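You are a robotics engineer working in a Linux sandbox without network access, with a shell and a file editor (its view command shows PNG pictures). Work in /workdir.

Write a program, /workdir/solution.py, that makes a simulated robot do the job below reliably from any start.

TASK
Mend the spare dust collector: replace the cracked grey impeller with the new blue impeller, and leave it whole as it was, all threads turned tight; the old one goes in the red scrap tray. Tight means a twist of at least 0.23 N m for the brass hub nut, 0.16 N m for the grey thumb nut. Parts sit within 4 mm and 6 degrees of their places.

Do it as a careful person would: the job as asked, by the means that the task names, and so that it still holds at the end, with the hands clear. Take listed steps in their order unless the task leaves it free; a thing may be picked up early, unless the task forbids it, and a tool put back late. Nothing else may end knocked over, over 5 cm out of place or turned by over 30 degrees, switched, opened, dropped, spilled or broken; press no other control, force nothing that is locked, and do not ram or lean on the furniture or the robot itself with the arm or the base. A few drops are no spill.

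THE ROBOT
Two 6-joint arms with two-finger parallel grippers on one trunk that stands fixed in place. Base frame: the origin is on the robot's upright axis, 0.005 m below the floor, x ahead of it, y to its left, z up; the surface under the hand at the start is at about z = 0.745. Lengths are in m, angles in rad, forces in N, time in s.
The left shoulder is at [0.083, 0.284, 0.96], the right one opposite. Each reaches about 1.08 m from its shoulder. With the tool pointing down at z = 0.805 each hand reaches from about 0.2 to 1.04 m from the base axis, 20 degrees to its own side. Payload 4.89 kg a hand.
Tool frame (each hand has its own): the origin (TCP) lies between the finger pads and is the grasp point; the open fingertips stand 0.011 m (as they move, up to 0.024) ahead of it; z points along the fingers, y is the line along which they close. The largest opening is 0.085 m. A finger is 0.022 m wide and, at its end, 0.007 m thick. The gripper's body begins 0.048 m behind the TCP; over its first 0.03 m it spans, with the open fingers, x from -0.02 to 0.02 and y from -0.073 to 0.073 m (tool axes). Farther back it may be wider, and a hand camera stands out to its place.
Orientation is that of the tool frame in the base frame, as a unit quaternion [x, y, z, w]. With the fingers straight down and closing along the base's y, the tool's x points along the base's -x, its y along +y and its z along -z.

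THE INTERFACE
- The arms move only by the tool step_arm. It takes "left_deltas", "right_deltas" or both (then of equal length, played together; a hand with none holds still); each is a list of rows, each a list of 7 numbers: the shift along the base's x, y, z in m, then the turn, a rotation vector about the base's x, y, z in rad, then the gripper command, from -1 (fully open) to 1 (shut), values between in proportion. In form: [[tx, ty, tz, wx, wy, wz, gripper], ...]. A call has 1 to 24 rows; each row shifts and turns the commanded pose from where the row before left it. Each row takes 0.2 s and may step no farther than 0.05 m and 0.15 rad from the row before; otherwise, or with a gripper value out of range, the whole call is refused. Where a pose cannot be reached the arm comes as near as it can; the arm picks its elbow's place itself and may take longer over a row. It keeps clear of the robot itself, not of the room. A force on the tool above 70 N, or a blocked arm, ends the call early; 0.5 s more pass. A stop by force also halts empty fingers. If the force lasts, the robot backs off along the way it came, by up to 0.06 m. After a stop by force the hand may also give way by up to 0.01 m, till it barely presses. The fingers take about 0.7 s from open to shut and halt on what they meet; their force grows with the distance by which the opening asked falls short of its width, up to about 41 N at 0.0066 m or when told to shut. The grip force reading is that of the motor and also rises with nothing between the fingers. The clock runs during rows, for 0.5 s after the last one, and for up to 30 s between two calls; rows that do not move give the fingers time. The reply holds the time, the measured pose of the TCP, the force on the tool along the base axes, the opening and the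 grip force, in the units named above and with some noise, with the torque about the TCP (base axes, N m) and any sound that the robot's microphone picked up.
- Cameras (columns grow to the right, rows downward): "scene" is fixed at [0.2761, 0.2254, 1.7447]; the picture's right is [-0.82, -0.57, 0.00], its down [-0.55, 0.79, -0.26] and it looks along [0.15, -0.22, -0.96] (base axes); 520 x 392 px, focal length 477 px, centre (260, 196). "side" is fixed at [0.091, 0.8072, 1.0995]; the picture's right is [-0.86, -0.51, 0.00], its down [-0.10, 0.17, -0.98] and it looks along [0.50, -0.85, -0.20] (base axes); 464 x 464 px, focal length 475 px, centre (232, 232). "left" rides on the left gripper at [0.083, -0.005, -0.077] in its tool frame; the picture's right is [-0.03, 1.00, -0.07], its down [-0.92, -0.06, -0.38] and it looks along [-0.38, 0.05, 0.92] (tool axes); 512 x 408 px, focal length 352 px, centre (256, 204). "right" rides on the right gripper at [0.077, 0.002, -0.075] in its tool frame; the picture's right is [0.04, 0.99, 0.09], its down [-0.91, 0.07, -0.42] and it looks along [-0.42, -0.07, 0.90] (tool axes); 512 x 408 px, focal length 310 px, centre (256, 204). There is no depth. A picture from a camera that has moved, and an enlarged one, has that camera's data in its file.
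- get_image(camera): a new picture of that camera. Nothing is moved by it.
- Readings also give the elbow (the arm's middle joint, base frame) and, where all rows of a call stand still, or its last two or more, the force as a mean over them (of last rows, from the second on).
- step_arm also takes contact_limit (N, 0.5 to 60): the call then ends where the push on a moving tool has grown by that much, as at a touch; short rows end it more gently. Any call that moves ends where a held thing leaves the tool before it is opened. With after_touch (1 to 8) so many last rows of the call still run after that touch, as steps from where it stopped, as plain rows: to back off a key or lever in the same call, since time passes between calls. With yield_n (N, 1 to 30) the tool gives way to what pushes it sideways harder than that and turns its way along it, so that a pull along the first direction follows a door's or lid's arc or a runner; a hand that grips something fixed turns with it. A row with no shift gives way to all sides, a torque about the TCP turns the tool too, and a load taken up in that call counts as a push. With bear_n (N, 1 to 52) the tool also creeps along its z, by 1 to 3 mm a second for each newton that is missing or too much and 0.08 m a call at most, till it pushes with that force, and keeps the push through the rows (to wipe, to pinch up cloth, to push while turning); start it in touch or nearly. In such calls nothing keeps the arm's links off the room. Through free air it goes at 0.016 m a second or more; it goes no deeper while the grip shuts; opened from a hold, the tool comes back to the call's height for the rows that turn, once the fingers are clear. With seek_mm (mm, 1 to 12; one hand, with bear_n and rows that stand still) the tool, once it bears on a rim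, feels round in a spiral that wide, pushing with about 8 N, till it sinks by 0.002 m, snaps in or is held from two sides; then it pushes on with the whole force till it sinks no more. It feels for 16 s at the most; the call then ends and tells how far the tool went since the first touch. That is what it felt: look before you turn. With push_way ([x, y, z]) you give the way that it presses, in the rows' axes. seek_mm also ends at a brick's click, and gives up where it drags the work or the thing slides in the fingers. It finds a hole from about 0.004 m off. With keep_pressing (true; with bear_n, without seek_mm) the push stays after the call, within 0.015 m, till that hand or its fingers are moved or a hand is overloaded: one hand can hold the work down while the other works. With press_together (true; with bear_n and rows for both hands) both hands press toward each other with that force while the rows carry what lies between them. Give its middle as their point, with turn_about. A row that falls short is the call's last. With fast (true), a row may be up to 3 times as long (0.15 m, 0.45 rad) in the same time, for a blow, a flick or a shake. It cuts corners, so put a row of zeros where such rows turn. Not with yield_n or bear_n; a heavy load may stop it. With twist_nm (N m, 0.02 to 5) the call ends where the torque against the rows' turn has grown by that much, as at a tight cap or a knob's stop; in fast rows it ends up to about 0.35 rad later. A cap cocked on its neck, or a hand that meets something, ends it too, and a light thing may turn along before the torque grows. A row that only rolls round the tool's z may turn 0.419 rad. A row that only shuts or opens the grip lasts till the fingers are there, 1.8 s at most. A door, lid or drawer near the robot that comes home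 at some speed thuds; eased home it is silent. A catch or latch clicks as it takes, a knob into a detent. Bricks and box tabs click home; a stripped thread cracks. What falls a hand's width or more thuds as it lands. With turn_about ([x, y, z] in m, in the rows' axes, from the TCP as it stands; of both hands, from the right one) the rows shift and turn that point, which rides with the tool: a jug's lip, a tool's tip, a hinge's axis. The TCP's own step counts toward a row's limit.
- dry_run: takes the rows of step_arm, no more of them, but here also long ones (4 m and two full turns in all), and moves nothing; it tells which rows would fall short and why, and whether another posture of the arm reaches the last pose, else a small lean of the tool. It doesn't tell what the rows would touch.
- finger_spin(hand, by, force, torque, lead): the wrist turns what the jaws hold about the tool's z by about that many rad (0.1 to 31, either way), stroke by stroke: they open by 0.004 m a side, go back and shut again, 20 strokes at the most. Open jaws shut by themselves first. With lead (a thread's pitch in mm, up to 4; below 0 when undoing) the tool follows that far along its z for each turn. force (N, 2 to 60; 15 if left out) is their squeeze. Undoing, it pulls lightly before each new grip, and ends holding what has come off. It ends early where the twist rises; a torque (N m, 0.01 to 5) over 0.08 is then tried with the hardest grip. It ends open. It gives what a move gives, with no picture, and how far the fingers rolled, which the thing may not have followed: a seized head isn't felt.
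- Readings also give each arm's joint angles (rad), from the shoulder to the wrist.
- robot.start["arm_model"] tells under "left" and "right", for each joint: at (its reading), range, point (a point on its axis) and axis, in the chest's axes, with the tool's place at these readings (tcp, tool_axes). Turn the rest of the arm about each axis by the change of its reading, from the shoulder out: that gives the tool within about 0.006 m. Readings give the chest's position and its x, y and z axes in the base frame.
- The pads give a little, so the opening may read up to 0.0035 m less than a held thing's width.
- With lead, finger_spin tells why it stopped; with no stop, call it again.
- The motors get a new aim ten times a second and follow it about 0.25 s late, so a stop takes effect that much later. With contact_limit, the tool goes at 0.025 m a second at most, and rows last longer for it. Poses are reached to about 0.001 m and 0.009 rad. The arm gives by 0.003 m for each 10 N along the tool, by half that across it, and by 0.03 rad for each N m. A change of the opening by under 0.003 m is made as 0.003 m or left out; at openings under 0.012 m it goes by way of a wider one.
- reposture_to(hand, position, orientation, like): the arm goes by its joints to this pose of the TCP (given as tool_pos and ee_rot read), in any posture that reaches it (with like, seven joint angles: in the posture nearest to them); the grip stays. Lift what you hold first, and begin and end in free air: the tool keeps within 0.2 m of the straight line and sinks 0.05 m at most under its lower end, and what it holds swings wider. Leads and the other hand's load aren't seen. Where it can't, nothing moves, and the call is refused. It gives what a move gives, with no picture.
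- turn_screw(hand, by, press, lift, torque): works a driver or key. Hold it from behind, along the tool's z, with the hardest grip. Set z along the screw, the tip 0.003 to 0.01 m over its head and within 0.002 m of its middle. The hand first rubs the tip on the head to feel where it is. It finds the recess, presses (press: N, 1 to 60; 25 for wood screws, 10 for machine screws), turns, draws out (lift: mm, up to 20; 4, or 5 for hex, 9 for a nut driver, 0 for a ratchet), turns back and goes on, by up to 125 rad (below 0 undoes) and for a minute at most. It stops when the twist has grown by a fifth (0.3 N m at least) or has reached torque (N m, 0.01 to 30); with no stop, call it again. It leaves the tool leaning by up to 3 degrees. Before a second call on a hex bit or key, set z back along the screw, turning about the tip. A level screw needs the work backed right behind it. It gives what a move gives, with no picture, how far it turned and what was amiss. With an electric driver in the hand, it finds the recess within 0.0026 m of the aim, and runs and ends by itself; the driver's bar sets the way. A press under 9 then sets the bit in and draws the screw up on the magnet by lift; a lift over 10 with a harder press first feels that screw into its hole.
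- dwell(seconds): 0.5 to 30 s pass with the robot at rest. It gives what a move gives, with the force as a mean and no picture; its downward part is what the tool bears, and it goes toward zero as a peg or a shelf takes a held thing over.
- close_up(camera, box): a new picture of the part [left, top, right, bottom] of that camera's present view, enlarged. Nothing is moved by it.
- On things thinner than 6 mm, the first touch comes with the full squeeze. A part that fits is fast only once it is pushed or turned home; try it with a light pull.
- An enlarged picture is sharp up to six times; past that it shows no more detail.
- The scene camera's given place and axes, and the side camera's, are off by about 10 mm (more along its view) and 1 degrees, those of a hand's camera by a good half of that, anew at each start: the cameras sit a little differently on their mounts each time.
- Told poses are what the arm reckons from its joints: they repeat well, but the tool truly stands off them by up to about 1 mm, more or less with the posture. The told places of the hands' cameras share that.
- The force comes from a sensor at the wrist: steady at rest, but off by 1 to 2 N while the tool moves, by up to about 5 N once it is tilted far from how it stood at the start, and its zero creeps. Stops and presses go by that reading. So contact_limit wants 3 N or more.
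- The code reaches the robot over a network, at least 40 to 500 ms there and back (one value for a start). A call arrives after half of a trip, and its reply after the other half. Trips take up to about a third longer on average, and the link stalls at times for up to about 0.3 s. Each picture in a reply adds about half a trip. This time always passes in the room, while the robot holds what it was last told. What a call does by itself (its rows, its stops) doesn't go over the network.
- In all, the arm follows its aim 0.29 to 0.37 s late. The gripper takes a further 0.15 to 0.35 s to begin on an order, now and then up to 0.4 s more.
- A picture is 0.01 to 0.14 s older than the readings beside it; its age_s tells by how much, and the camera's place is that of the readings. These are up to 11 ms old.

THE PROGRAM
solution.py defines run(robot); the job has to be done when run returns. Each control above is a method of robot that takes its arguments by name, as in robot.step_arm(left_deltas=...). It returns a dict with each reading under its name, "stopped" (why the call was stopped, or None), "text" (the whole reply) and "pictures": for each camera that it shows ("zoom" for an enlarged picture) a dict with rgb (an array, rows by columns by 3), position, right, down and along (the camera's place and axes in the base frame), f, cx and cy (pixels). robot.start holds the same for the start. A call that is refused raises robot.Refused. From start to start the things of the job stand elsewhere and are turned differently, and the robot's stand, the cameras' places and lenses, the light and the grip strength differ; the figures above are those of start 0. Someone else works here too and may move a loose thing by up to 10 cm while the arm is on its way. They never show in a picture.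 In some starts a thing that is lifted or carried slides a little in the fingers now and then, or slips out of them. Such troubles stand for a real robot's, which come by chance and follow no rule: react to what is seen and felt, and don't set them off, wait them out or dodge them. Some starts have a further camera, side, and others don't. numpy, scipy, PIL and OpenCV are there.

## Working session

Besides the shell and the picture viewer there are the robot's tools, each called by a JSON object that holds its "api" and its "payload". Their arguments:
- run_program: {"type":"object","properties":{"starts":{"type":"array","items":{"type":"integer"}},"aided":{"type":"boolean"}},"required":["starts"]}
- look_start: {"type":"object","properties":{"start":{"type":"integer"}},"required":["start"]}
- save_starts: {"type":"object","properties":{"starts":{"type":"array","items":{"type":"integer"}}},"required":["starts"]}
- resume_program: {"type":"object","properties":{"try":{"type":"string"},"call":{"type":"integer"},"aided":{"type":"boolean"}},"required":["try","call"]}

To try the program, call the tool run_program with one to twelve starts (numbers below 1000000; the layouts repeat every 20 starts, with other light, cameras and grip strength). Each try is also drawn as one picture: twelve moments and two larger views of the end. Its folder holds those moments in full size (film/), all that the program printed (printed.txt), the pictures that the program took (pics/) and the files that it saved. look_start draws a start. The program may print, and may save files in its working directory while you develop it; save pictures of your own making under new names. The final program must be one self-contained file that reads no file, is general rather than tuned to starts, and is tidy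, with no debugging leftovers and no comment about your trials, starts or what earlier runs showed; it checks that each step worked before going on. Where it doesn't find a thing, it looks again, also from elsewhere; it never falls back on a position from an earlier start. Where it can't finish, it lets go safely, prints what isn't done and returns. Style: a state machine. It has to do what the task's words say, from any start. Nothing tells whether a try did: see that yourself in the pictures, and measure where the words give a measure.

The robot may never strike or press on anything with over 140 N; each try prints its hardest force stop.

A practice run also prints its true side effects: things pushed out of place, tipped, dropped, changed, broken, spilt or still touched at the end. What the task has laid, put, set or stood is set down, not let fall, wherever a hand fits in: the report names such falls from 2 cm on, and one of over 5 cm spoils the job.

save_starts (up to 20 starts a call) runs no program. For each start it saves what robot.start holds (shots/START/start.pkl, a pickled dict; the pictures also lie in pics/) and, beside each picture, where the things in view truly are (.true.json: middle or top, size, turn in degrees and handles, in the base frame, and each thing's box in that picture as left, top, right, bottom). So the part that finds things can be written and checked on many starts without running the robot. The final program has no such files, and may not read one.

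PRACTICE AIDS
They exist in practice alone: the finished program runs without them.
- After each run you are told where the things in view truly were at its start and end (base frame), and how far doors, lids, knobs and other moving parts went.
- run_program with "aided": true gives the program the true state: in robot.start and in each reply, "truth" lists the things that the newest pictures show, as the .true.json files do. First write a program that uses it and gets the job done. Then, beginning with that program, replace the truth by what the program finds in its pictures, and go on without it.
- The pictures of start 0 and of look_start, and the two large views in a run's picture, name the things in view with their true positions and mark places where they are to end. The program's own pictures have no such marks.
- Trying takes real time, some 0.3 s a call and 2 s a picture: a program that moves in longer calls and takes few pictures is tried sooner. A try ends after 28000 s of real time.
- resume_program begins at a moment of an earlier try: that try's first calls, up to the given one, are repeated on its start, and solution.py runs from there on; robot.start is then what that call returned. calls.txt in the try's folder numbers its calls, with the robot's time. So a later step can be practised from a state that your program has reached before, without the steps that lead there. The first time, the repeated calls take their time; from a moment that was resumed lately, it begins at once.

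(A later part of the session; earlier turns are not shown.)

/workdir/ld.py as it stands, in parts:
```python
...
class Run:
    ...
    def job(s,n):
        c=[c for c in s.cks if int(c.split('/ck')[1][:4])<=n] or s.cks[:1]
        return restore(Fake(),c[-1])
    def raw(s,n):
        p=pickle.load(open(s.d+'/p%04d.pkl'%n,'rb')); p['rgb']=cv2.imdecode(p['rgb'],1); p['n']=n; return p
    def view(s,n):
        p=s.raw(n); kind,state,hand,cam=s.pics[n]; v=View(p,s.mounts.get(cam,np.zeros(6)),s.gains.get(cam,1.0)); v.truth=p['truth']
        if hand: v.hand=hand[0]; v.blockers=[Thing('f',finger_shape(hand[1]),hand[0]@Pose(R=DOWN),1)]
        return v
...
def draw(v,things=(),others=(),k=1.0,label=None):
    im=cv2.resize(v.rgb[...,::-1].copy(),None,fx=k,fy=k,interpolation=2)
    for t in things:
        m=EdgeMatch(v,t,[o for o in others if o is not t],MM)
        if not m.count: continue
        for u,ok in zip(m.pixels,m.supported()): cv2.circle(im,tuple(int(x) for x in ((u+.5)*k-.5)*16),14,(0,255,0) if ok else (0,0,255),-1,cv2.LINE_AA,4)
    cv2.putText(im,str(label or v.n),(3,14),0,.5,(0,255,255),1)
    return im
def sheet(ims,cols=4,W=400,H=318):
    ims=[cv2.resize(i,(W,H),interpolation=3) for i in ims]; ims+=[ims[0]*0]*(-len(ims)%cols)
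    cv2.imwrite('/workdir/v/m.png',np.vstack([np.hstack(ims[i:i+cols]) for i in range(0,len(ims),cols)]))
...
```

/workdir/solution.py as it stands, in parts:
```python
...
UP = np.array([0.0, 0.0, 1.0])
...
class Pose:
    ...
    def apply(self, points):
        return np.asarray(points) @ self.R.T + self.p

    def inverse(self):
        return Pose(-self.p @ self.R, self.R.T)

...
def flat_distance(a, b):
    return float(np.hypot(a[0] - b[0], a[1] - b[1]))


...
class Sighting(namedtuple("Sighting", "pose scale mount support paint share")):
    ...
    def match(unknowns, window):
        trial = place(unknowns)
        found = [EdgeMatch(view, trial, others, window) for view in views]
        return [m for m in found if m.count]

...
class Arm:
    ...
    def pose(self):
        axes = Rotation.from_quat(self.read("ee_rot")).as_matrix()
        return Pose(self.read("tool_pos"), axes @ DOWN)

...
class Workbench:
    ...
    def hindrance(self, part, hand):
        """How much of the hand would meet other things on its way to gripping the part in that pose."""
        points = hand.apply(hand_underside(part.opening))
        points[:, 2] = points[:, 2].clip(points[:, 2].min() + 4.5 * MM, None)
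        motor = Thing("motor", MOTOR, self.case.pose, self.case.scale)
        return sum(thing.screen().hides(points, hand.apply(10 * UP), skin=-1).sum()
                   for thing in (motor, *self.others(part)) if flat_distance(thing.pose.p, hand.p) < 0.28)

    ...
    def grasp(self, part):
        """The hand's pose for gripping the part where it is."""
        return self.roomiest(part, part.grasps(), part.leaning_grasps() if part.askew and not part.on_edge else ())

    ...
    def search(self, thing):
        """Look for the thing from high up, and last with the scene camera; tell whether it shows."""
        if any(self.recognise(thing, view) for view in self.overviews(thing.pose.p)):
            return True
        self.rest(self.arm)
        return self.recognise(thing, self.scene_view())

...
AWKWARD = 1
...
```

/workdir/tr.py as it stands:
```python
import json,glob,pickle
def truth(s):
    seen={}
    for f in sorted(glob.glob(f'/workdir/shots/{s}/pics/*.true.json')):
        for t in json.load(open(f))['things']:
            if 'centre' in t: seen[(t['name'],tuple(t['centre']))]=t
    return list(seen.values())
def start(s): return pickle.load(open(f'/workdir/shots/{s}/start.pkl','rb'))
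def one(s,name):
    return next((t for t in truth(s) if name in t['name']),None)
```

{"api": "run_program", "payload": {"starts": [149,150,151,152,153,154,156,157,158,159,160,161], "aided": true}}

```text
start 149: the program ran to its end; ended at 2484 s after 1495 calls; force stops 0; side effects: none; picture: runs/020_start149/film.png
truly, at the start (base frame, m): spare dust collector case middle [0.424, 0.166, 0.786], turned -71.0 degrees; blue impeller middle [0.377, -0.069, 0.743], turned -142.0 degrees; fan guard middle [0.424, 0.166, 0.807], turned -71.0 degrees; pleated filter cassette middle [0.424, 0.166, 0.818], turned -71.0 degrees; padded grille middle [0.424, 0.166, 0.829], turned -71.0 degrees; grey thumb nut middle [0.4, 0.237, 0.836], turned -71.0 degrees; grey thumb nut middle [0.448, 0.094, 0.836], turned -71.0 degrees; red scrap tray top [0.564, -0.205, 0.736], turned 102.0 degrees; red scrap tray middle [0.564, -0.205, 0.747], turned -78.0 degrees; leaflet middle [0.779, 0.159, 0.863], turned -70.0 degrees; bag of cotton pads middle [0.658, 0.538, 0.832], turned 173.0 degrees
truly, at the end (base frame, m): 
AWKWARD DROP of take off first thumb nut
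AWKWARD DROP of take off second thumb nut
cracked impeller is nowhere to be seen
cracked impeller is nowhere to be seen
cracked impeller is nowhere to be seen
cracked impeller is nowhere to be seen
cracked impeller is nowhere to be seen
cracked impeller is nowhere to be seen
cracked impeller is nowhere to be seen
cracked impeller is nowhere to be seen
Giving up: too many tries to take off the cracked impeller

start 150: the program ran to its end; ended at 3225 s after 1903 calls; force stops 0; side effects: none; picture: runs/020_start150/film.png
truly, at the start (base frame, m): spare dust collector case middle [0.517, 0.214, 0.802], turned -143.0 degrees; blue impeller middle [0.348, -0.059, 0.76], turned -166.0 degrees; fan guard middle [0.517, 0.214, 0.822], turned -143.0 degrees; pleated filter cassette middle [0.517, 0.214, 0.833], turned -143.0 degrees; padded grille middle [0.517, 0.214, 0.844], turned -143.0 degrees; grey thumb nut middle [0.576, 0.259, 0.851], turned -143.0 degrees; grey thumb nut middle [0.457, 0.169, 0.851], turned -143.0 degrees; red scrap tray top [0.56, -0.147, 0.754], turned 43.0 degrees; hand gel pump bottle middle [0.553, 0.475, 0.852], turned -97.0 degrees; bag of cotton pads middle [0.632, 0.622, 0.849], turned -102.0 degrees; dusting brush middle [0.74, 0.528, 0.81], turned 141.0 degrees; red scrap tray middle [0.56, -0.147, 0.765], turned -137.0 degrees; leaflet middle [0.758, 0.181, 0.882], turned -95.0 degrees
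truly, at the end (base frame, m): 
AWKWARD DROP of take off first thumb nut
AWKWARD DROP of take off second thumb nut
AWKWARD DROP of take off hub nut
hub nut is nowhere to be seen
AWKWARD DROP of fit hub nut
cracked impeller is no longer where it was
AWKWARD DROP of fit hub nut
hub nut is nowhere to be seen
hub nut is nowhere to be seen
hub nut is nowhere to be seen
hub nut is nowhere to be seen
hub nut is nowhere to be seen
hub nut is nowhere to be seen
Giving up: too many tries to fit the hub nut

start 151: the program ran to its end; ended at 3017 s after 1818 calls; force stops 0; side effects: none; picture: runs/020_start151/film.png
truly, at the start (base frame, m): spare dust collector case middle [0.459, 0.318, 0.799], turned -35.0 degrees; blue impeller middle [0.41, 0.052, 0.755], turned -50.0 degrees; fan guard middle [0.459, 0.318, 0.82], turned -35.0 degrees; pleated filter cassette middle [0.459, 0.318, 0.831], turned -35.0 degrees; padded grille middle [0.459, 0.318, 0.843], turned -35.0 degrees; grey thumb nut middle [0.396, 0.363, 0.85], turned -35.0 degrees; grey thumb nut middle [0.523, 0.273, 0.85], turned -35.0 degrees; red scrap tray top [0.506, -0.146, 0.747], turned 119.0 degrees; small spray bottle middle [0.471, 0.629, 0.856], turned 58.0 degrees; leaflet middle [0.724, 0.006, 0.867], turned -88.0 degrees; red scrap tray middle [0.506, -0.146, 0.758], turned -61.0 degrees
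truly, at the end (base frame, m): spare dust collector case middle [0.459, 0.319, 0.799], turned -35.0 degrees; blue impeller middle [0.41, 0.052, 0.755], turned -50.0 degrees; fan guard middle [0.459, 0.319, 0.82], turned -35.0 degrees; pleated filter cassette middle [0.459, 0.319, 0.831], turned -35.0 degrees; padded grille middle [0.459, 0.319, 0.843], turned -35.0 degrees; grey thumb nut middle [0.572, 0.254, 0.75], turned 40.0 degrees; grey thumb nut middle [0.388, 0.452, 0.756], turned -8.0 degrees; red scrap tray top [0.506, -0.146, 0.747], turned 119.0 degrees; small spray bottle middle [0.471, 0.629, 0.856], turned 58.0 degrees
AWKWARD DROP of take off first thumb nut
AWKWARD DROP of take off second thumb nut
cracked impeller is nowhere to be seen
cracked impeller is nowhere to be seen
cracked impeller is nowhere to be seen
cracked impeller is nowhere to be seen
cracked impeller is nowhere to be seen
cracked impeller is nowhere to be seen
cracked impeller is nowhere to be seen
cracked impeller is nowhere to be seen
Giving up: too many tries to take off the cracked impeller

start 152: the program ran to its end; ended at 1582 s after 913 calls; force stops 0; side effects: none; picture: runs/020_start152/film.png
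truly, at the start (base frame, m): spare dust collector case middle [0.538, 0.224, 0.795], turned -90.0 degrees; blue impeller middle [0.424, 0.043, 0.753], turned 107.0 degrees; fan guard middle [0.538, 0.224, 0.815], turned -90.0 degrees; pleated filter cassette middle [0.538, 0.224, 0.825], turned -90.0 degrees; padded grille middle [0.538, 0.224, 0.836], turned -90.0 degrees; grey thumb nut middle [0.538, 0.297, 0.843], turned -90.0 degrees; grey thumb nut middle [0.537, 0.15, 0.843], turned -90.0 degrees; red scrap tray top [0.387, -0.156, 0.747], turned 94.0 degrees; red scrap tray middle [0.387, -0.156, 0.758], turned -86.0 degrees; leaflet middle [0.805, 0.111, 0.87], turned -103.0 degrees; polish remover bottle middle [0.701, 0.512, 0.811], turned 164.0 degrees
truly, at the end (base frame, m): spare dust collector case middle [0.537, 0.224, 0.795], turned -90.0 degrees; blue impeller middle [0.539, 0.226, 0.776], turned 53.0 degrees; fan guard middle [0.6, 0.65, 0.749], turned -90.0 degrees; pleated filter cassette middle [0.35, 0.22, 0.751], turned -90.0 degrees; padded grille middle [0.54, 0.44, 0.762], turned -90.0 degrees; brass hub nut middle [0.537, 0.224, 0.792], turned 169.0 degrees; grey thumb nut middle [0.54, 0.05, 0.749], turned -101.0 degrees; grey thumb nut middle [0.61, 0.05, 0.749], turned -95.0 degrees; cracked grey impeller middle [0.388, -0.16, 0.757], turned -69.0 degrees; red scrap tray top [0.387, -0.156, 0.747], turned 94.0 degrees
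AWKWARD DROP of take off first thumb nut
AWKWARD DROP of take off second thumb nut
filter slipped out of the fingers
stopped in row 8 (left hand): the held thing left the tool; the commanded pose i
AWKWARD DROP of take off hub nut
hub nut did not come to rest where it should
AWKWARD DROP of fit hub nut
AWKWARD DROP of fit hub nut
The dust collector is mended.

start 153: the program ran to its end; ended at 2610 s after 1547 calls; force stops 0; side effects: none; picture: runs/020_start153/film.png
truly, at the start (base frame, m): spare dust collector case middle [0.546, 0.069, 0.802], turned -70.0 degrees; blue impeller middle [0.366, 0.079, 0.758], turned -170.0 degrees; fan guard middle [0.546, 0.069, 0.823], turned -70.0 degrees; pleated filter cassette middle [0.546, 0.069, 0.834], turned -70.0 degrees; padded grille middle [0.546, 0.069, 0.846], turned -70.0 degrees; grey thumb nut middle [0.52, 0.141, 0.853], turned -70.0 degrees; grey thumb nut middle [0.572, -0.004, 0.853], turned -70.0 degrees; red scrap tray top [0.493, -0.142, 0.751], turned 100.0 degrees; polish remover bottle middle [0.581, 0.276, 0.816], turned -72.0 degrees; leaflet middle [0.795, 0.136, 0.88], turned -83.0 degrees; red scrap tray middle [0.493, -0.142, 0.762], turned -80.0 degrees
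truly, at the end (base frame, m): spare dust collector case middle [0.546, 0.068, 0.802], turned -71.0 degrees; blue impeller middle [0.365, 0.079, 0.758], turned -169.0 degrees; fan guard middle [0.459, -0.361, 0.754], turned -70.0 degrees; pleated filter cassette middle [0.691, -0.2, 0.756], turned -70.0 degrees; padded grille middle [0.411, 0.29, 0.768], turned -70.0 degrees; brass hub nut middle [0.575, 0.106, 0.765], turned -8.0 degrees; grey thumb nut middle [0.697, 0.021, 0.754], turned 131.0 degrees; grey thumb nut middle [0.422, 0.002, 0.754], turned 3.0 degrees; cracked grey impeller middle [0.548, 0.065, 0.782], turned -35.0 degrees; red scrap tray top [0.493, -0.142, 0.751], turned 100.0 degrees
AWKWARD DROP of take off first thumb nut
fingers did not close on the first thumb nut
AWKWARD DROP of take off second thumb nut
AWKWARD DROP of take off hub nut
hub nut is nowhere to be seen
hub nut is nowhere to be seen
hub nut is nowhere to be seen
hub nut is nowhere to be seen
hub nut is nowhere to be seen
hub nut is nowhere to be seen
fingers met something above the hub nut
Giving up: too many tries to take off the hub nut

start 154: the program ran to its end; ended at 2800 s after 1664 calls; force stops 1, the hardest at 70 N; side effects: none; picture: runs/020_start154/film.png
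truly, at the start (base frame, m): spare dust collector case middle [0.547, 0.186, 0.791], turned -108.0 degrees; blue impeller middle [0.421, 0.019, 0.75], turned 178.0 degrees; fan guard middle [0.547, 0.186, 0.81], turned -108.0 degrees; pleated filter cassette middle [0.547, 0.186, 0.821], turned -108.0 degrees; padded grille middle [0.547, 0.186, 0.832], turned -108.0 degrees; grey thumb nut middle [0.57, 0.255, 0.839], turned -108.0 degrees; grey thumb nut middle [0.524, 0.118, 0.839], turned -108.0 degrees; red scrap tray top [0.471, -0.161, 0.743], turned 61.0 degrees; red scrap tray middle [0.471, -0.161, 0.753], turned -119.0 degrees; leaflet middle [0.832, 0.11, 0.882], turned -88.0 degrees; dusting brush middle [0.83, 0.463, 0.8], turned 76.0 degrees
truly, at the end (base frame, m): spare dust collector case middle [0.547, 0.187, 0.791], turned -109.0 degrees; blue impeller middle [0.547, 0.184, 0.772], turned -74.0 degrees; fan guard middle [0.399, 0.381, 0.745], turned -109.0 degrees; pleated filter cassette middle [0.601, -0.02, 0.748], turned -109.0 degrees; padded grille middle [0.65, 0.461, 0.759], turned -109.0 degrees; brass hub nut middle [0.58, 0.201, 0.756], turned 11.0 degrees; grey thumb nut middle [0.674, 0.34, 0.745], turned -70.0 degrees; grey thumb nut middle [0.381, 0.139, 0.745], turned -93.0 degrees; cracked grey impeller middle [0.473, -0.162, 0.753], turned -83.0 degrees; red scrap tray top [0.471, -0.161, 0.743], turned 61.0 degrees
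AWKWARD DROP of take off first thumb nut
fingers did not close on the first thumb nut
fingers did not close on the first thumb nut
AWKWARD DROP of take off second thumb nut
stopped in row 5 (left hand): the held thing left the tool; the commanded pose i
hand met something on its way down
hand met something on its way down
AWKWARD DROP of take off hub nut
AWKWARD DROP of fit hub nut
hub nut is nowhere to be seen
hub nut is nowhere to be seen
hub nut is nowhere to be seen
hub nut is nowhere to be seen
hub nut is nowhere to be seen
hub nut is nowhere to be seen
hub nut is nowhere to be seen
Giving up: too many tries to fit the hub nut

start 156: the program ran to its end; ended at 2680 s after 1467 calls; force stops 0; side effects: none; picture: runs/020_start156/film.png
truly, at the start (base frame, m): spare dust collector case middle [0.542, 0.013, 0.792], turned -82.0 degrees; blue impeller middle [0.358, -0.132, 0.748], turned -111.0 degrees; fan guard middle [0.542, 0.013, 0.813], turned -82.0 degrees; pleated filter cassette middle [0.542, 0.013, 0.824], turned -82.0 degrees; padded grille middle [0.542, 0.013, 0.836], turned -82.0 degrees; grey thumb nut middle [0.531, 0.09, 0.843], turned -82.0 degrees; grey thumb nut middle [0.552, -0.064, 0.843], turned -82.0 degrees; red scrap tray top [0.551, -0.28, 0.741], turned 97.0 degrees; bag of cotton pads middle [0.843, 0.284, 0.837], turned -85.0 degrees; leaflet middle [0.797, -0.138, 0.88], turned -89.0 degrees; red scrap tray middle [0.551, -0.28, 0.751], turned -83.0 degrees; bag of cotton pads middle [0.707, -0.549, 0.837], turned 69.0 degrees
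truly, at the end (base frame, m): spare dust collector case middle [0.541, 0.013, 0.792], turned -82.0 degrees; blue impeller middle [0.391, -0.155, 0.748], turned -87.0 degrees; fan guard middle [0.681, 0.25, 0.744], turned -82.0 degrees; pleated filter cassette middle [0.37, 0.01, 0.746], turned -82.0 degrees; padded grille middle [0.46, 0.229, 0.758], turned -83.0 degrees; brass hub nut middle [0.485, 0.034, 0.761], turned 96.0 degrees; grey thumb nut middle [0.411, -0.261, 0.744], turned -40.0 degrees; grey thumb nut middle [0.34, 0.12, 0.744], turned -53.0 degrees; cracked grey impeller middle [0.556, -0.293, 0.752], turned -74.0 degrees; red scrap tray top [0.556, -0.289, 0.741], turned 91.0 degrees
AWKWARD DROP of take off first thumb nut
AWKWARD DROP of take off second thumb nut
AWKWARD DROP of take off hub nut
AWKWARD DROP of fit hub nut
fingers did not close on the hub nut
fingers did not close on the hub nut
fingers did not close on the hub nut
AWKWARD DROP of fit hub nut
hub nut is nowhere to be seen
hub nut is nowhere to be seen
hub nut is nowhere to be seen
hand met something on its way down
hub nut is nowhere to be seen
Giving up: too many tries to take off the hub nut

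start 157: the program ran to its end; ended at 1605 s after 771 calls; force stops 0; side effects: none; picture: runs/020_start157/film.png
truly, at the start (base frame, m): spare dust collector case middle [0.476, 0.141, 0.786], turned -62.0 degrees; blue impeller middle [0.408, -0.091, 0.742], turned -137.0 degrees; fan guard middle [0.476, 0.141, 0.807], turned -62.0 degrees; pleated filter cassette middle [0.476, 0.141, 0.818], turned -62.0 degrees; padded grille middle [0.476, 0.141, 0.83], turned -62.0 degrees; grey thumb nut middle [0.44, 0.209, 0.837], turned -62.0 degrees; grey thumb nut middle [0.512, 0.073, 0.837], turned -62.0 degrees; red scrap tray top [0.665, -0.184, 0.735], turned 86.0 degrees; bag of cotton pads middle [0.505, 0.495, 0.831], turned 50.0 degrees; red scrap tray middle [0.665, -0.184, 0.745], turned -94.0 degrees; leaflet middle [0.744, 0.19, 0.865], turned -81.0 degrees
truly, at the end (base frame, m): spare dust collector case middle [0.45, 0.127, 0.786], turned -46.0 degrees; blue impeller middle [0.448, 0.125, 0.766], turned -119.0 degrees; fan guard middle [0.451, -0.279, 0.738], turned -62.0 degrees; pleated filter cassette middle [0.57, -0.01, 0.74], turned -62.0 degrees; padded grille middle [0.38, 0.59, 0.752], turned -63.0 degrees; brass hub nut middle [0.284, 0.226, 0.747], turned -126.0 degrees; grey thumb nut middle [0.382, 0.266, 0.738], turned 100.0 degrees; grey thumb nut middle [0.302, 0.141, 0.738], turned -71.0 degrees; cracked grey impeller middle [0.331, 0.027, 0.742], turned -67.0 degrees; red scrap tray top [0.349, 0.276, 0.773], turned 80.0 degrees; red scrap tray middle [0.344, 0.277, 0.782], turned -100.0 degrees; bag of cotton pads middle [0.5, 0.505, 0.831], turned 40.0 degrees
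AWKWARD DROP of take off first thumb nut
AWKWARD DROP of take off second thumb nut
AWKWARD DROP of take off hub nut
AWKWARD DROP of fit hub nut
hub nut slipped out of the fingers
hand met something on its way down
hand met something on its way down
fingers met something above the hub nut
hand met something on its way down
hand met something on its way down
fingers met something above the hub nut
Giving up: too many tries to take off the hub nut

start 158: the program ran to its end; ended at 2139 s after 1277 calls; force stops 0; side effects: none; picture: runs/020_start158/film.png
truly, at the start (base frame, m): spare dust collector case middle [0.423, 0.149, 0.788], turned -59.0 degrees; blue impeller middle [0.382, -0.114, 0.744], turned 84.0 degrees; fan guard middle [0.423, 0.149, 0.809], turned -59.0 degrees; pleated filter cassette middle [0.423, 0.149, 0.82], turned -59.0 degrees; padded grille middle [0.423, 0.149, 0.832], turned -59.0 degrees; grey thumb nut middle [0.383, 0.214, 0.839], turned -59.0 degrees; grey thumb nut middle [0.463, 0.083, 0.839], turned -59.0 degrees; red scrap tray top [0.57, -0.147, 0.737], turned 107.0 degrees; dusting brush middle [0.565, 0.3, 0.794], turned 57.0 degrees; red scrap tray middle [0.57, -0.147, 0.748], turned -73.0 degrees; leaflet middle [0.81, 0.162, 0.875], turned -82.0 degrees
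truly, at the end (base frame, m): spare dust collector case middle [0.423, 0.148, 0.788], turned -59.0 degrees; blue impeller middle [0.382, -0.114, 0.744], turned 84.0 degrees; fan guard middle [0.63, 0.471, 0.74], turned -58.0 degrees; pleated filter cassette middle [0.421, -0.281, 0.742], turned -58.0 degrees; padded grille middle [0.42, 0.4, 0.754], turned -59.0 degrees; brass hub nut middle [0.539, 0.152, 0.739], turned 5.0 degrees; grey thumb nut middle [0.415, -0.03, 0.74], turned -63.0 degrees; grey thumb nut middle [0.467, -0.001, 0.74], turned -37.0 degrees; cracked grey impeller middle [0.424, 0.145, 0.768], turned -59.0 degrees; red scrap tray top [0.57, -0.147, 0.737], turned 107.0 degrees
AWKWARD DROP of take off first thumb nut
AWKWARD DROP of take off second thumb nut
fingers did not close on the second thumb nut
AWKWARD DROP of take off hub nut
hub nut is nowhere to be seen
hub nut is nowhere to be seen
hub nut is nowhere to be seen
hub nut is nowhere to be seen
hub nut is nowhere to be seen
hub nut is nowhere to be seen
fingers did not close on the hub nut
Giving up: too many tries to take off the hub nut

start 159: the program ran to its end; ended at 567 s after 285 calls; force stops 0; side effects: none; picture: runs/020_start159/film.png
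truly, at the start (base frame, m): spare dust collector case middle [0.466, 0.298, 0.801], turned -93.0 degrees; blue impeller middle [0.328, -0.006, 0.757], turned 37.0 degrees; fan guard middle [0.466, 0.298, 0.822], turned -93.0 degrees; pleated filter cassette middle [0.466, 0.298, 0.833], turned -93.0 degrees; padded grille middle [0.466, 0.298, 0.845], turned -93.0 degrees; grey thumb nut middle [0.47, 0.376, 0.852], turned -93.0 degrees; grey thumb nut middle [0.461, 0.221, 0.852], turned -93.0 degrees; red scrap tray top [0.531, -0.086, 0.75], turned 100.0 degrees; red scrap tray middle [0.531, -0.086, 0.76], turned -80.0 degrees; hand gel pump bottle middle [0.747, -0.226, 0.848], turned 81.0 degrees; leaflet middle [0.729, 0.342, 0.888], turned -86.0 degrees
truly, at the end (base frame, m): spare dust collector case middle [0.465, 0.299, 0.801], turned -93.0 degrees; blue impeller middle [0.328, -0.006, 0.757], turned 37.0 degrees; fan guard middle [0.465, 0.299, 0.822], turned -93.0 degrees; pleated filter cassette middle [0.465, 0.299, 0.833], turned -93.0 degrees; padded grille middle [0.465, 0.299, 0.845], turned -93.0 degrees; grey thumb nut middle [0.347, 0.295, 0.752], turned -132.0 degrees; grey thumb nut middle [0.461, 0.221, 0.852], turned -93.0 degrees; red scrap tray top [0.531, -0.086, 0.75], turned 100.0 degrees
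AWKWARD DROP of take off first thumb nut
hand met something on its way down
hand met something on its way down
hand met something on its way down
hand met something on its way down
hand met something on its way down
hand met something on its way down
hand met something on its way down
Giving up: too many tries to take off the first thumb nut

start 160: the program ran to its end; ended at 2615 s after 1717 calls; force stops 0; side effects: none; picture: runs/020_start160/film.png
truly, at the start (base frame, m): spare dust collector case middle [0.53, 0.168, 0.797], turned -41.0 degrees; blue impeller middle [0.35, -0.072, 0.755], turned 127.0 degrees; fan guard middle [0.53, 0.168, 0.817], turned -41.0 degrees; pleated filter cassette middle [0.53, 0.168, 0.828], turned -41.0 degrees; padded grille middle [0.53, 0.168, 0.839], turned -41.0 degrees; grey thumb nut middle [0.475, 0.216, 0.845], turned -41.0 degrees; grey thumb nut middle [0.585, 0.12, 0.845], turned -41.0 degrees; red scrap tray top [0.491, -0.174, 0.749], turned 61.0 degrees; red scrap tray middle [0.491, -0.174, 0.761], turned -119.0 degrees; leaflet middle [0.79, -0.033, 0.885], turned -92.0 degrees
truly, at the end (base frame, m): spare dust collector case middle [0.53, 0.168, 0.797], turned -41.0 degrees; blue impeller middle [0.528, 0.17, 0.778], turned 144.0 degrees; fan guard middle [0.67, 0.34, 0.751], turned -41.0 degrees; pleated filter cassette middle [0.36, 0.091, 0.754], turned -41.0 degrees; padded grille middle [0.42, 0.36, 0.765], turned -41.0 degrees; brass hub nut middle [0.485, 0.184, 0.762], turned -126.0 degrees; grey thumb nut middle [0.451, -0.001, 0.751], turned 33.0 degrees; grey thumb nut middle [0.532, -0.032, 0.751], turned -99.0 degrees; cracked grey impeller middle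 [0.495, -0.174, 0.76], turned -12.0 degrees; red scrap tray top [0.494, -0.172, 0.749], turned 60.0 degrees
AWKWARD DROP of take off first thumb nut
AWKWARD DROP of take off second thumb nut
AWKWARD DROP of take off hub nut
AWKWARD DROP of fit hub nut
hand met something on its way down
hand met something on its way down
hand met something on its way down
hand met something on its way down
hand met something on its way down
fingers did not close on the hub nut
AWKWARD DROP of fit hub nut
hub nut is nowhere to be seen
hub nut is nowhere to be seen
hub nut is nowhere to be seen
hub nut is nowhere to be seen
hub nut is nowhere to be seen
hub nut is nowhere to be seen
Giving up: too many tries to fit the hub nut

start 161: the program ran to its end; ended at 2460 s after 1425 calls; force stops 0; side effects: none; picture: runs/020_start161/film.png
truly, at the start (base frame, m): spare dust collector case middle [0.436, 0.116, 0.799], turned -94.0 degrees; blue impeller middle [0.46, -0.198, 0.757], turned -105.0 degrees; fan guard middle [0.436, 0.116, 0.82], turned -94.0 degrees; pleated filter cassette middle [0.436, 0.116, 0.831], turned -94.0 degrees; padded grille middle [0.436, 0.116, 0.842], turned -94.0 degrees; grey thumb nut middle [0.442, 0.191, 0.849], turned -94.0 degrees; grey thumb nut middle [0.431, 0.041, 0.849], turned -94.0 degrees; red scrap tray top [0.62, -0.216, 0.75], turned 90.0 degrees; leaflet middle [0.752, 0.139, 0.883], turned -74.0 degrees; red scrap tray middle [0.62, -0.216, 0.762], turned -90.0 degrees; bag of cotton pads middle [0.922, 0.463, 0.846], turned -98.0 degrees; polish remover bottle middle [0.855, -0.193, 0.814], turned 66.0 degrees
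truly, at the end (base frame, m): spare dust collector case middle [0.437, 0.117, 0.799], turned -93.0 degrees; blue impeller middle [0.46, -0.198, 0.757], turned -105.0 degrees; fan guard middle [0.437, 0.117, 0.82], turned -93.0 degrees; pleated filter cassette middle [0.437, 0.117, 0.831], turned -93.0 degrees; padded grille middle [0.437, 0.117, 0.842], turned -93.0 degrees; grey thumb nut middle [0.556, 0.203, 0.758], turned -9.0 degrees; grey thumb nut middle [0.433, 0.042, 0.849], turned -93.0 degrees; red scrap tray top [0.62, -0.216, 0.75], turned 90.0 degrees
AWKWARD DROP of take off first thumb nut
hand met something on its way down
hand met something on its way down
fingers met something above the first thumb nut
fingers did not close on the first thumb nut
fingers did not close on the first thumb nut
hand met something on its way down
cracked impeller is nowhere to be seen
hand met something on its way down
cracked impeller is nowhere to be seen
cracked impeller is nowhere to be seen
cracked impeller is nowhere to be seen
cracked impeller is nowhere to be seen
cracked impeller is nowhere to be seen
cracked impeller is nowhere to be seen
Giving up: too many tries to take off the cracked impeller
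```

```bash
cd /workdir && cp v/solution_018.py solution.py
cat > fl.py <<'E'
"""failed grasps of a run: believed vs true pose, hand pose at the stop"""
from ld import *
for d in sys.argv[2:]:
    r=Run(sys.argv[1]+'_start'+d); n=0; last=''; seen=0
    for l in r.log:
        m=re.match(r'  #(\d+) \d+ step',l)
        if m: n=int(m[1]); last=l
        if l.startswith('Setback') and re.search('met some|not close|slipped|left the tool|come to rest',l) and seen<4:
            seen+=1; j=r.job(n-1); p=j.part; k=max(q for q in r.pics if q<n)
            T=[t for q in sorted(q for q in r.pics if q<n)[-4:] for t in r.raw(q)['truth'] or [] if t['name'].split()[-2:]==p.name.split()[-2:] and flat_distance(t['centre'],p.pose.p)<.05][-1:]
            c=p.pose.apply(p.height/2*UP); m=re.search(r'(\[[-\d., ]+\]) y(\S+) t(\S+) F (\[.*?\]).* g (\S+) \S+ (.*)',last)
            print(d,n,l[13:30],'|',p.name[:5],'at',((j.case.pose.inverse()@p.pose).p*1e3).round().astype(int),'t%.0f'%np.degrees(p.pose.tilt),'err',[(((c-t['centre'])*1e3).round().astype(int).tolist(),t['tilt']) for t in T],'hand',((eval(m[1])-p.pose.p)*1e3).round().astype(int),m[2],m[3],'g',m[5],'hind',j.hindrance(p,j.grasp(p)),m[6][:40].replace('stopped in row','stop'))
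E
python3 fl.py 020 152 153 154 156 157 158 159 160 161
```

```text
152 373 filter slipped ou | filte at [ 0  0 74] t0 err [] hand [-187   -3  -11] -0.5 0.3 g 0.0 hind 0 stop 19 (left hand): the held 
152 408 left arm was stop | fan g at [ 0  0 66] t0 err [([0, -1, -2], 0)] hand [-68 311  79] -0.3 0.0 g 0.0 hind 0 stop 8 (left hand): the held t
152 524 hub nut did not c | hub n at [103 -47  13] t91 err [([1, 0, 1], 90)] hand [-105  250   76] 119.3 41.1 g 0.0224 hind 0 left hand out of reach, approached as fa
153 152 fingers did not c | first at [105 122   0] t15 err [] hand [ -8 -15  31] 95.6 43.9 g 0.0 hind 0 
153 1545 fingers met somet | hub n at [230  13   2] t88 err [] hand [ 2 -6 39] -69.8 0.2 g 0.0339 hind 24 stop 3 (left hand): the force 
154 145 fingers did not c | first at [-110   39   -1] t17 err [([1, 0, -1], 0)] hand [-7 11 33] -107.3 20.2 g 0.0 hind 0 stops so far: 1, the hardest at 70 N | s
154 172 fingers did not c | first at [-105   49    0] t0 err [([-1, 0, 0], 0)] hand [ 6  9 29] -120.0 14.3 g 0.0 hind 0 stops so far: 1, the hardest at 70 N
154 349 left arm was stop | fan g at [ 0  0 64] t0 err [([0, 0, -2], 0)] hand [-115  153   79] -18.2 0.3 g 0.0 hind 0 stops so far: 1, the hardest at 70 N | s
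154 377 hand met somethin | fan g at [ -60 -137   38] t27 err [([0, 0, -2], 27)] hand [-32  13  88] -21.8 27.0 g 0.0185 hind 0 left hand out of reach, approached as fa
156 553 fingers did not c | hub n at [298 -95   4] t0 err [([0, 1, 0], 180)] hand [ 0 -1 28] -89.4 0.3 g 0.0264 hind 0 
156 587 fingers did not c | hub n at [299 -94   4] t0 err [([0, 0, 0], 180)] hand [ 0  0 28] 90.4 0.4 g 0.0264 hind 0 
156 624 fingers did not c | hub n at [298 -92   4] t0 err [([0, 1, 0], 180)] hand [ 0  0 27] -89.2 0.2 g 0.0264 hind 0 
156 1310 hand met somethin | hub n at [-34 -55  26] t102 err [([-2, 1, 1], 90)] hand [ 1 -7 66] -85.8 0.1 g 0.0343 hind 58 stop 3 (left hand): the force 
157 618 hub nut slipped o | hub n at [-171   64    4] t0 err [([0, 0, 0], 0)] hand [-143 -100   89] -16.2 0.7 g 0.026 hind 0 stop 5 (left hand): the force 
157 648 hand met somethin | hub n at [-185  -50   11] t20 err [([-1, -1, 1], 31)] hand [-6  3 53] -16.2 5.6 g 0.0345 hind 0 left hand out of reach, approached as fa
157 670 hand met somethin | hub n at [-183  -48   12] t34 err [([0, -1, 1], 31)] hand [-14   1  99] 8.2 11.5 g 0.0345 hind 0 left hand out of reach, approached as fa
157 695 fingers met somet | hub n at [-183  -48   11] t32 err [([0, -1, 1], 31)] hand [-3 -6 37] -27.3 15.3 g 0.0348 hind 0 stop 6 (left hand): the force 
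158 230 fingers did not c | secon at [109   2  -2] t0 err [([1, 1, -2], 0)] hand [ 7 -8 29] 135.1 14.2 g 0.0 hind 0 
158 1274 fingers did not c | hub n at [ 45 103   1] t17 err [([1, 0, 1], 0)] hand [ 3 10 33] -152.0 15.9 g 0.0 hind 0 stop 1 (left hand): the held t
159 148 hand met somethin | first at [  10 -118    0] t0 err [([1, 0, 0], 0)] hand [-22  -9  96] 0.1 12.3 g 0.0341 hind 0 left hand out of reach, approached as fa
159 170 hand met somethin | first at [  10 -117   -1] t0 err [([1, 0, -1], 0)] hand [-20   8 119] -31.6 13.7 g 0.0352 hind 0 left hand out of reach, approached as fa
159 193 hand met somethin | first at [  10 -117   -1] t0 err [([1, 0, 0], 0)] hand [-30 -20 114] 29.4 27.5 g 0.0345 hind 0 left hand out of reach, approached as fa
159 216 hand met somethin | first at [  10 -117   -1] t0 err [([1, 0, -1], 0)] hand [-38 -32 128] -151.6 35.2 g 0.0345 hind 0 left hand out of reach, approached as fa
160 542 hand met somethin | hub n at [ 178 -347    4] t0 err [([0, -1, 0], 0)] hand [-1  0 50] -29.9 0.2 g 0.0332 hind 0 stop 8 (left hand): the force 
160 568 hand met somethin | hub n at [ 177 -347    4] t0 err [([0, 0, 0], 0)] hand [ 0  0 50] 149.6 0.4 g 0.0332 hind 0 stop 8 (left hand): the force 
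160 595 hand met somethin | hub n at [ 178 -348    4] t0 err [([0, -1, 0], 0)] hand [ 0  0 50] -29.7 0.3 g 0.0332 hind 0 stop 8 (left hand): the force 
160 621 hand met somethin | hub n at [ 177 -347    4] t0 err [([0, 0, 0], 0)] hand [ 0  1 51] 149.7 0.1 g 0.0332 hind 0 stop 8 (left hand): the force 
161 172 hand met somethin | first at [-148  254   92] t45 err [] hand [ 25  48 194] -59.8 44.4 g 0.0339 hind 0 stop 15 (left hand): the force
161 227 hand met somethin | first at [-161  250  116] t79 err [] hand [ 3  4 57] -125.5 0.3 g 0.0339 hind 0 stop 5 (left hand): the force 
161 265 fingers met somet | first at [-56 234  47] t86 err [] hand [ 6  1 38] 2.1 0.3 g 0.0335 hind 0 stop 4 (left hand): the force 
161 300 fingers did not c | first at [-27  56 122] t92 err [] hand [ 7  0 19] 1.3 0.5 g 0.0 hind 0 
```

```bash
cd /workdir && cat > t29.py <<'E'
from ld import *
for f in sorted(glob.glob('runs/020_start*')):
    r=Run(f[5:]); prev=None; st=''
    for l in r.log:
        if l.startswith('STATE'): st=l
        m=re.match(r'  #(\d+) \d+ step l n1 d\[0.0, 0.0, 0.0\].*?(\[0\.[-\d., ]+\]) y(\S+) t(\S+) F.* g (\S+) (\S+)',l)
        if m and 'pick_up' in st and 'nut' in st and float(m[6])>20 and float(m[4])>8:
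            j=r.job(int(m[1])-1); p=j.part; d=(eval(m[2])-p.pose.p)*1e3; t=np.radians(float(m[4]))
            print(f[-3:],m[1],p.name[:3],'ptilt %.0f lean %s aside %.1f tip h %.1f (over table %.1f)'%(np.degrees(p.pose.tilt),m[4],np.hypot(*d[:2])-24*np.sin(t),d[2]-24*np.cos(t),(eval(m[2])[2]-j.table.z)*1e3-24*np.cos(t)),'gap',m[5])
E
python3 t29.py; grep -m1 "out of reach" runs/020_start159/log.txt | cut -c100-420;  grep -m1 "out of reach" runs/020_start154/log.txt | cut -c1-420; grep -m1 "out of reach" runs/020_start152/log.txt | cut -c1-420
```

```text
149 160 fir ptilt 12 lean 12.3 aside 0.7 tip h 5.7 (over table 4.1) gap 0.0241
150 148 fir ptilt 0 lean 14.3 aside 6.6 tip h 5.8 (over table 7.3) gap 0.0228
150 266 sec ptilt 0 lean 14.6 aside 5.2 tip h 5.0 (over table 5.2) gap 0.0228
150 690 hub ptilt 0 lean 14.4 aside 3.9 tip h 5.1 (over table 5.7) gap 0.0223
150 831 hub ptilt 0 lean 14.2 aside 5.2 tip h 5.3 (over table 9.3) gap 0.0228
152 237 fir ptilt 0 lean 28.6 aside 0.2 tip h 6.8 (over table 7.4) gap 0.022
152 327 sec ptilt 0 lean 14.4 aside 5.4 tip h 4.6 (over table 5.0) gap 0.0224
152 794 hub ptilt 0 lean 28.7 aside 0.5 tip h 7.2 (over table 18.6) gap 0.0224
153 152 fir ptilt 15 lean 43.9 aside 0.7 tip h 13.4 (over table 13.6) gap 0.0
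154 145 fir ptilt 17 lean 20.2 aside 4.7 tip h 10.6 (over table 9.5) gap 0.0
154 172 fir ptilt 0 lean 14.3 aside 5.1 tip h 5.7 (over table 5.4) gap 0.0
154 284 sec ptilt 0 lean 14.3 aside 5.0 tip h 4.6 (over table 4.3) gap 0.022
154 511 hub ptilt 0 lean 28.5 aside -0.7 tip h 7.1 (over table 6.4) gap 0.0217
156 145 fir ptilt 0 lean 14.5 aside 5.0 tip h 5.7 (over table 5.5) gap 0.0236
156 240 sec ptilt 0 lean 14.3 aside 4.4 tip h 5.7 (over table 5.1) gap 0.0236
156 390 hub ptilt 0 lean 14.3 aside 3.5 tip h 6.0 (over table 5.0) gap 0.0231
156 654 hub ptilt 0 lean 14.4 aside 5.3 tip h 5.5 (over table 7.9) gap 0.0231
157 224 sec ptilt 0 lean 14.0 aside 7.5 tip h 5.4 (over table 6.7) gap 0.0231
158 230 sec ptilt 0 lean 14.2 aside 5.0 tip h 5.4 (over table 3.7) gap 0.0
158 1274 hub ptilt 17 lean 15.9 aside 4.2 tip h 10.0 (over table 10.6) gap 0.0
160 177 fir ptilt 0 lean 14.4 aside 6.4 tip h 4.6 (over table 5.4) gap 0.0223
160 263 sec ptilt 0 lean 14.2 aside 6.8 tip h 5.2 (over table 7.7) gap 0.0223
160 407 hub ptilt 0 lean 14.2 aside 0.3 tip h 4.3 (over table 4.8) gap 0.022
160 713 hub ptilt 0 lean 14.4 aside 5.1 tip h 4.8 (over table 8.8) gap 0.0223
, -0.3] T [0.05, 0.01, 0.06] g 0.0341 0.1 left hand out of reach, approached as far as the arm can: row 4 (row 4: the arm would meet the robot's body; short by 0.022 m and 0.035 rad)
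  #377 716 step l n9 d[0.0, 0.0, -37.8] w0.00 {'contact_limit': 5} [0.4041, 0.2998, 0.8654] y-21.8 t27.0 F [-0.1, 0.3, 0.0] T [-0.05, -0.01, -0.02] g 0.0185 0.1 left hand out of reach, approached as far as the arm can: row 5 (row 5: the arm would meet the robot's body; short by 0.005 m and 0.0 rad) | stops so far: 1, the hardest at 70 N
  #524 931 step l n24 d[0.0, 0.0, -116.6] w-0.00 {'contact_limit': 5} [0.3839, 0.3711, 0.8316] y119.3 t41.1 F [-0.1, -1.8, 1.8] T [0.39, 0.09, 0.11] g 0.0224 32.0 left hand out of reach, approached as far as the arm can: row 14 (row 14: the arm would meet the robot's body; short by 0.003 m and 0.0 rad)
```

```bash
cd /workdir && cat > t30.py <<'E'
from ld import *
ims=[]
for d,n in [('020_start156',552),('020_start157',608),('020_start160',541),('020_start160',712)]:
    r=Run(d); j=r.job(n); p=j.part; print(d,((j.tray.pose.inverse()@p.pose).p/j.tray.mm).round(),round(j.tray.scale,3))
    k=max(q for q in r.pics if q<n); ims.append(draw(r.view(k),[p,j.tray],label=d[-3:]+' %d'%k))
for d in ['150','153','154','156','158','160','161','149']:
    r=Run('020_start'+d); n=[int(re.search(r'call=(\d+)',r.log[i+1])[1]) for i,l in enumerate(r.log) if 'AWKWARD DROP' in l][-1]
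    ks=[q for q in sorted(r.pics) if q>n][2:3]; ims+=[draw(r.view(k),label=d+' %d'%k) for k in ks]
sheet(ims,4,380,300)
D={}
for f in sorted(glob.glob('runs/01[4-7]_start*')):
    r=Run(f[5:]); j=r.job(1); st=''
    for l in r.log:
        if l.startswith('STATE'): st=l
        m=re.match(r'  #(\d+) \d+ step l .* g (\S+) (\S+)',l)
        if m and float(m[3])>25 and float(m[2])>.004 and 'recover' not in st:
            p=[p for p in j.parts if p.name in st][0]; D.setdefault(p.name,[]).append(float(m[2])-p.width*p.mm)
for k,v in D.items(): print(k,(np.percentile(v,[0,1,50,99,100])*1e3).round(1))
E
python3 t30.py
```

```text
020_start156 [-67.  -7.   4.] 0.988
020_start157 [-66.  23.   4.] 0.92
020_start160 [-64.  31.   4.] 0.917
020_start160 [-62.  31.   4.] 0.917
first thumb nut [-0.5 -0.4  0.1  0.5  0.5]
second thumb nut [-0.5 -0.4  0.1  0.5  0.5]
grille [-1.3 -1.3 -1.  -0.4  0.1]
filter [-0.3 -0.3  0.1  0.3  0.3]
fan guard [-0.3 -0.3  0.1  0.3  0.3]
hub nut [-0.3 -0.2  0.3  0.7  2.8]
cracked impeller [-0.4 -0.4  0.1  0.4  0.4]
blue impeller [-0.6 -0.6 -0.3  0.4  0.4]
```

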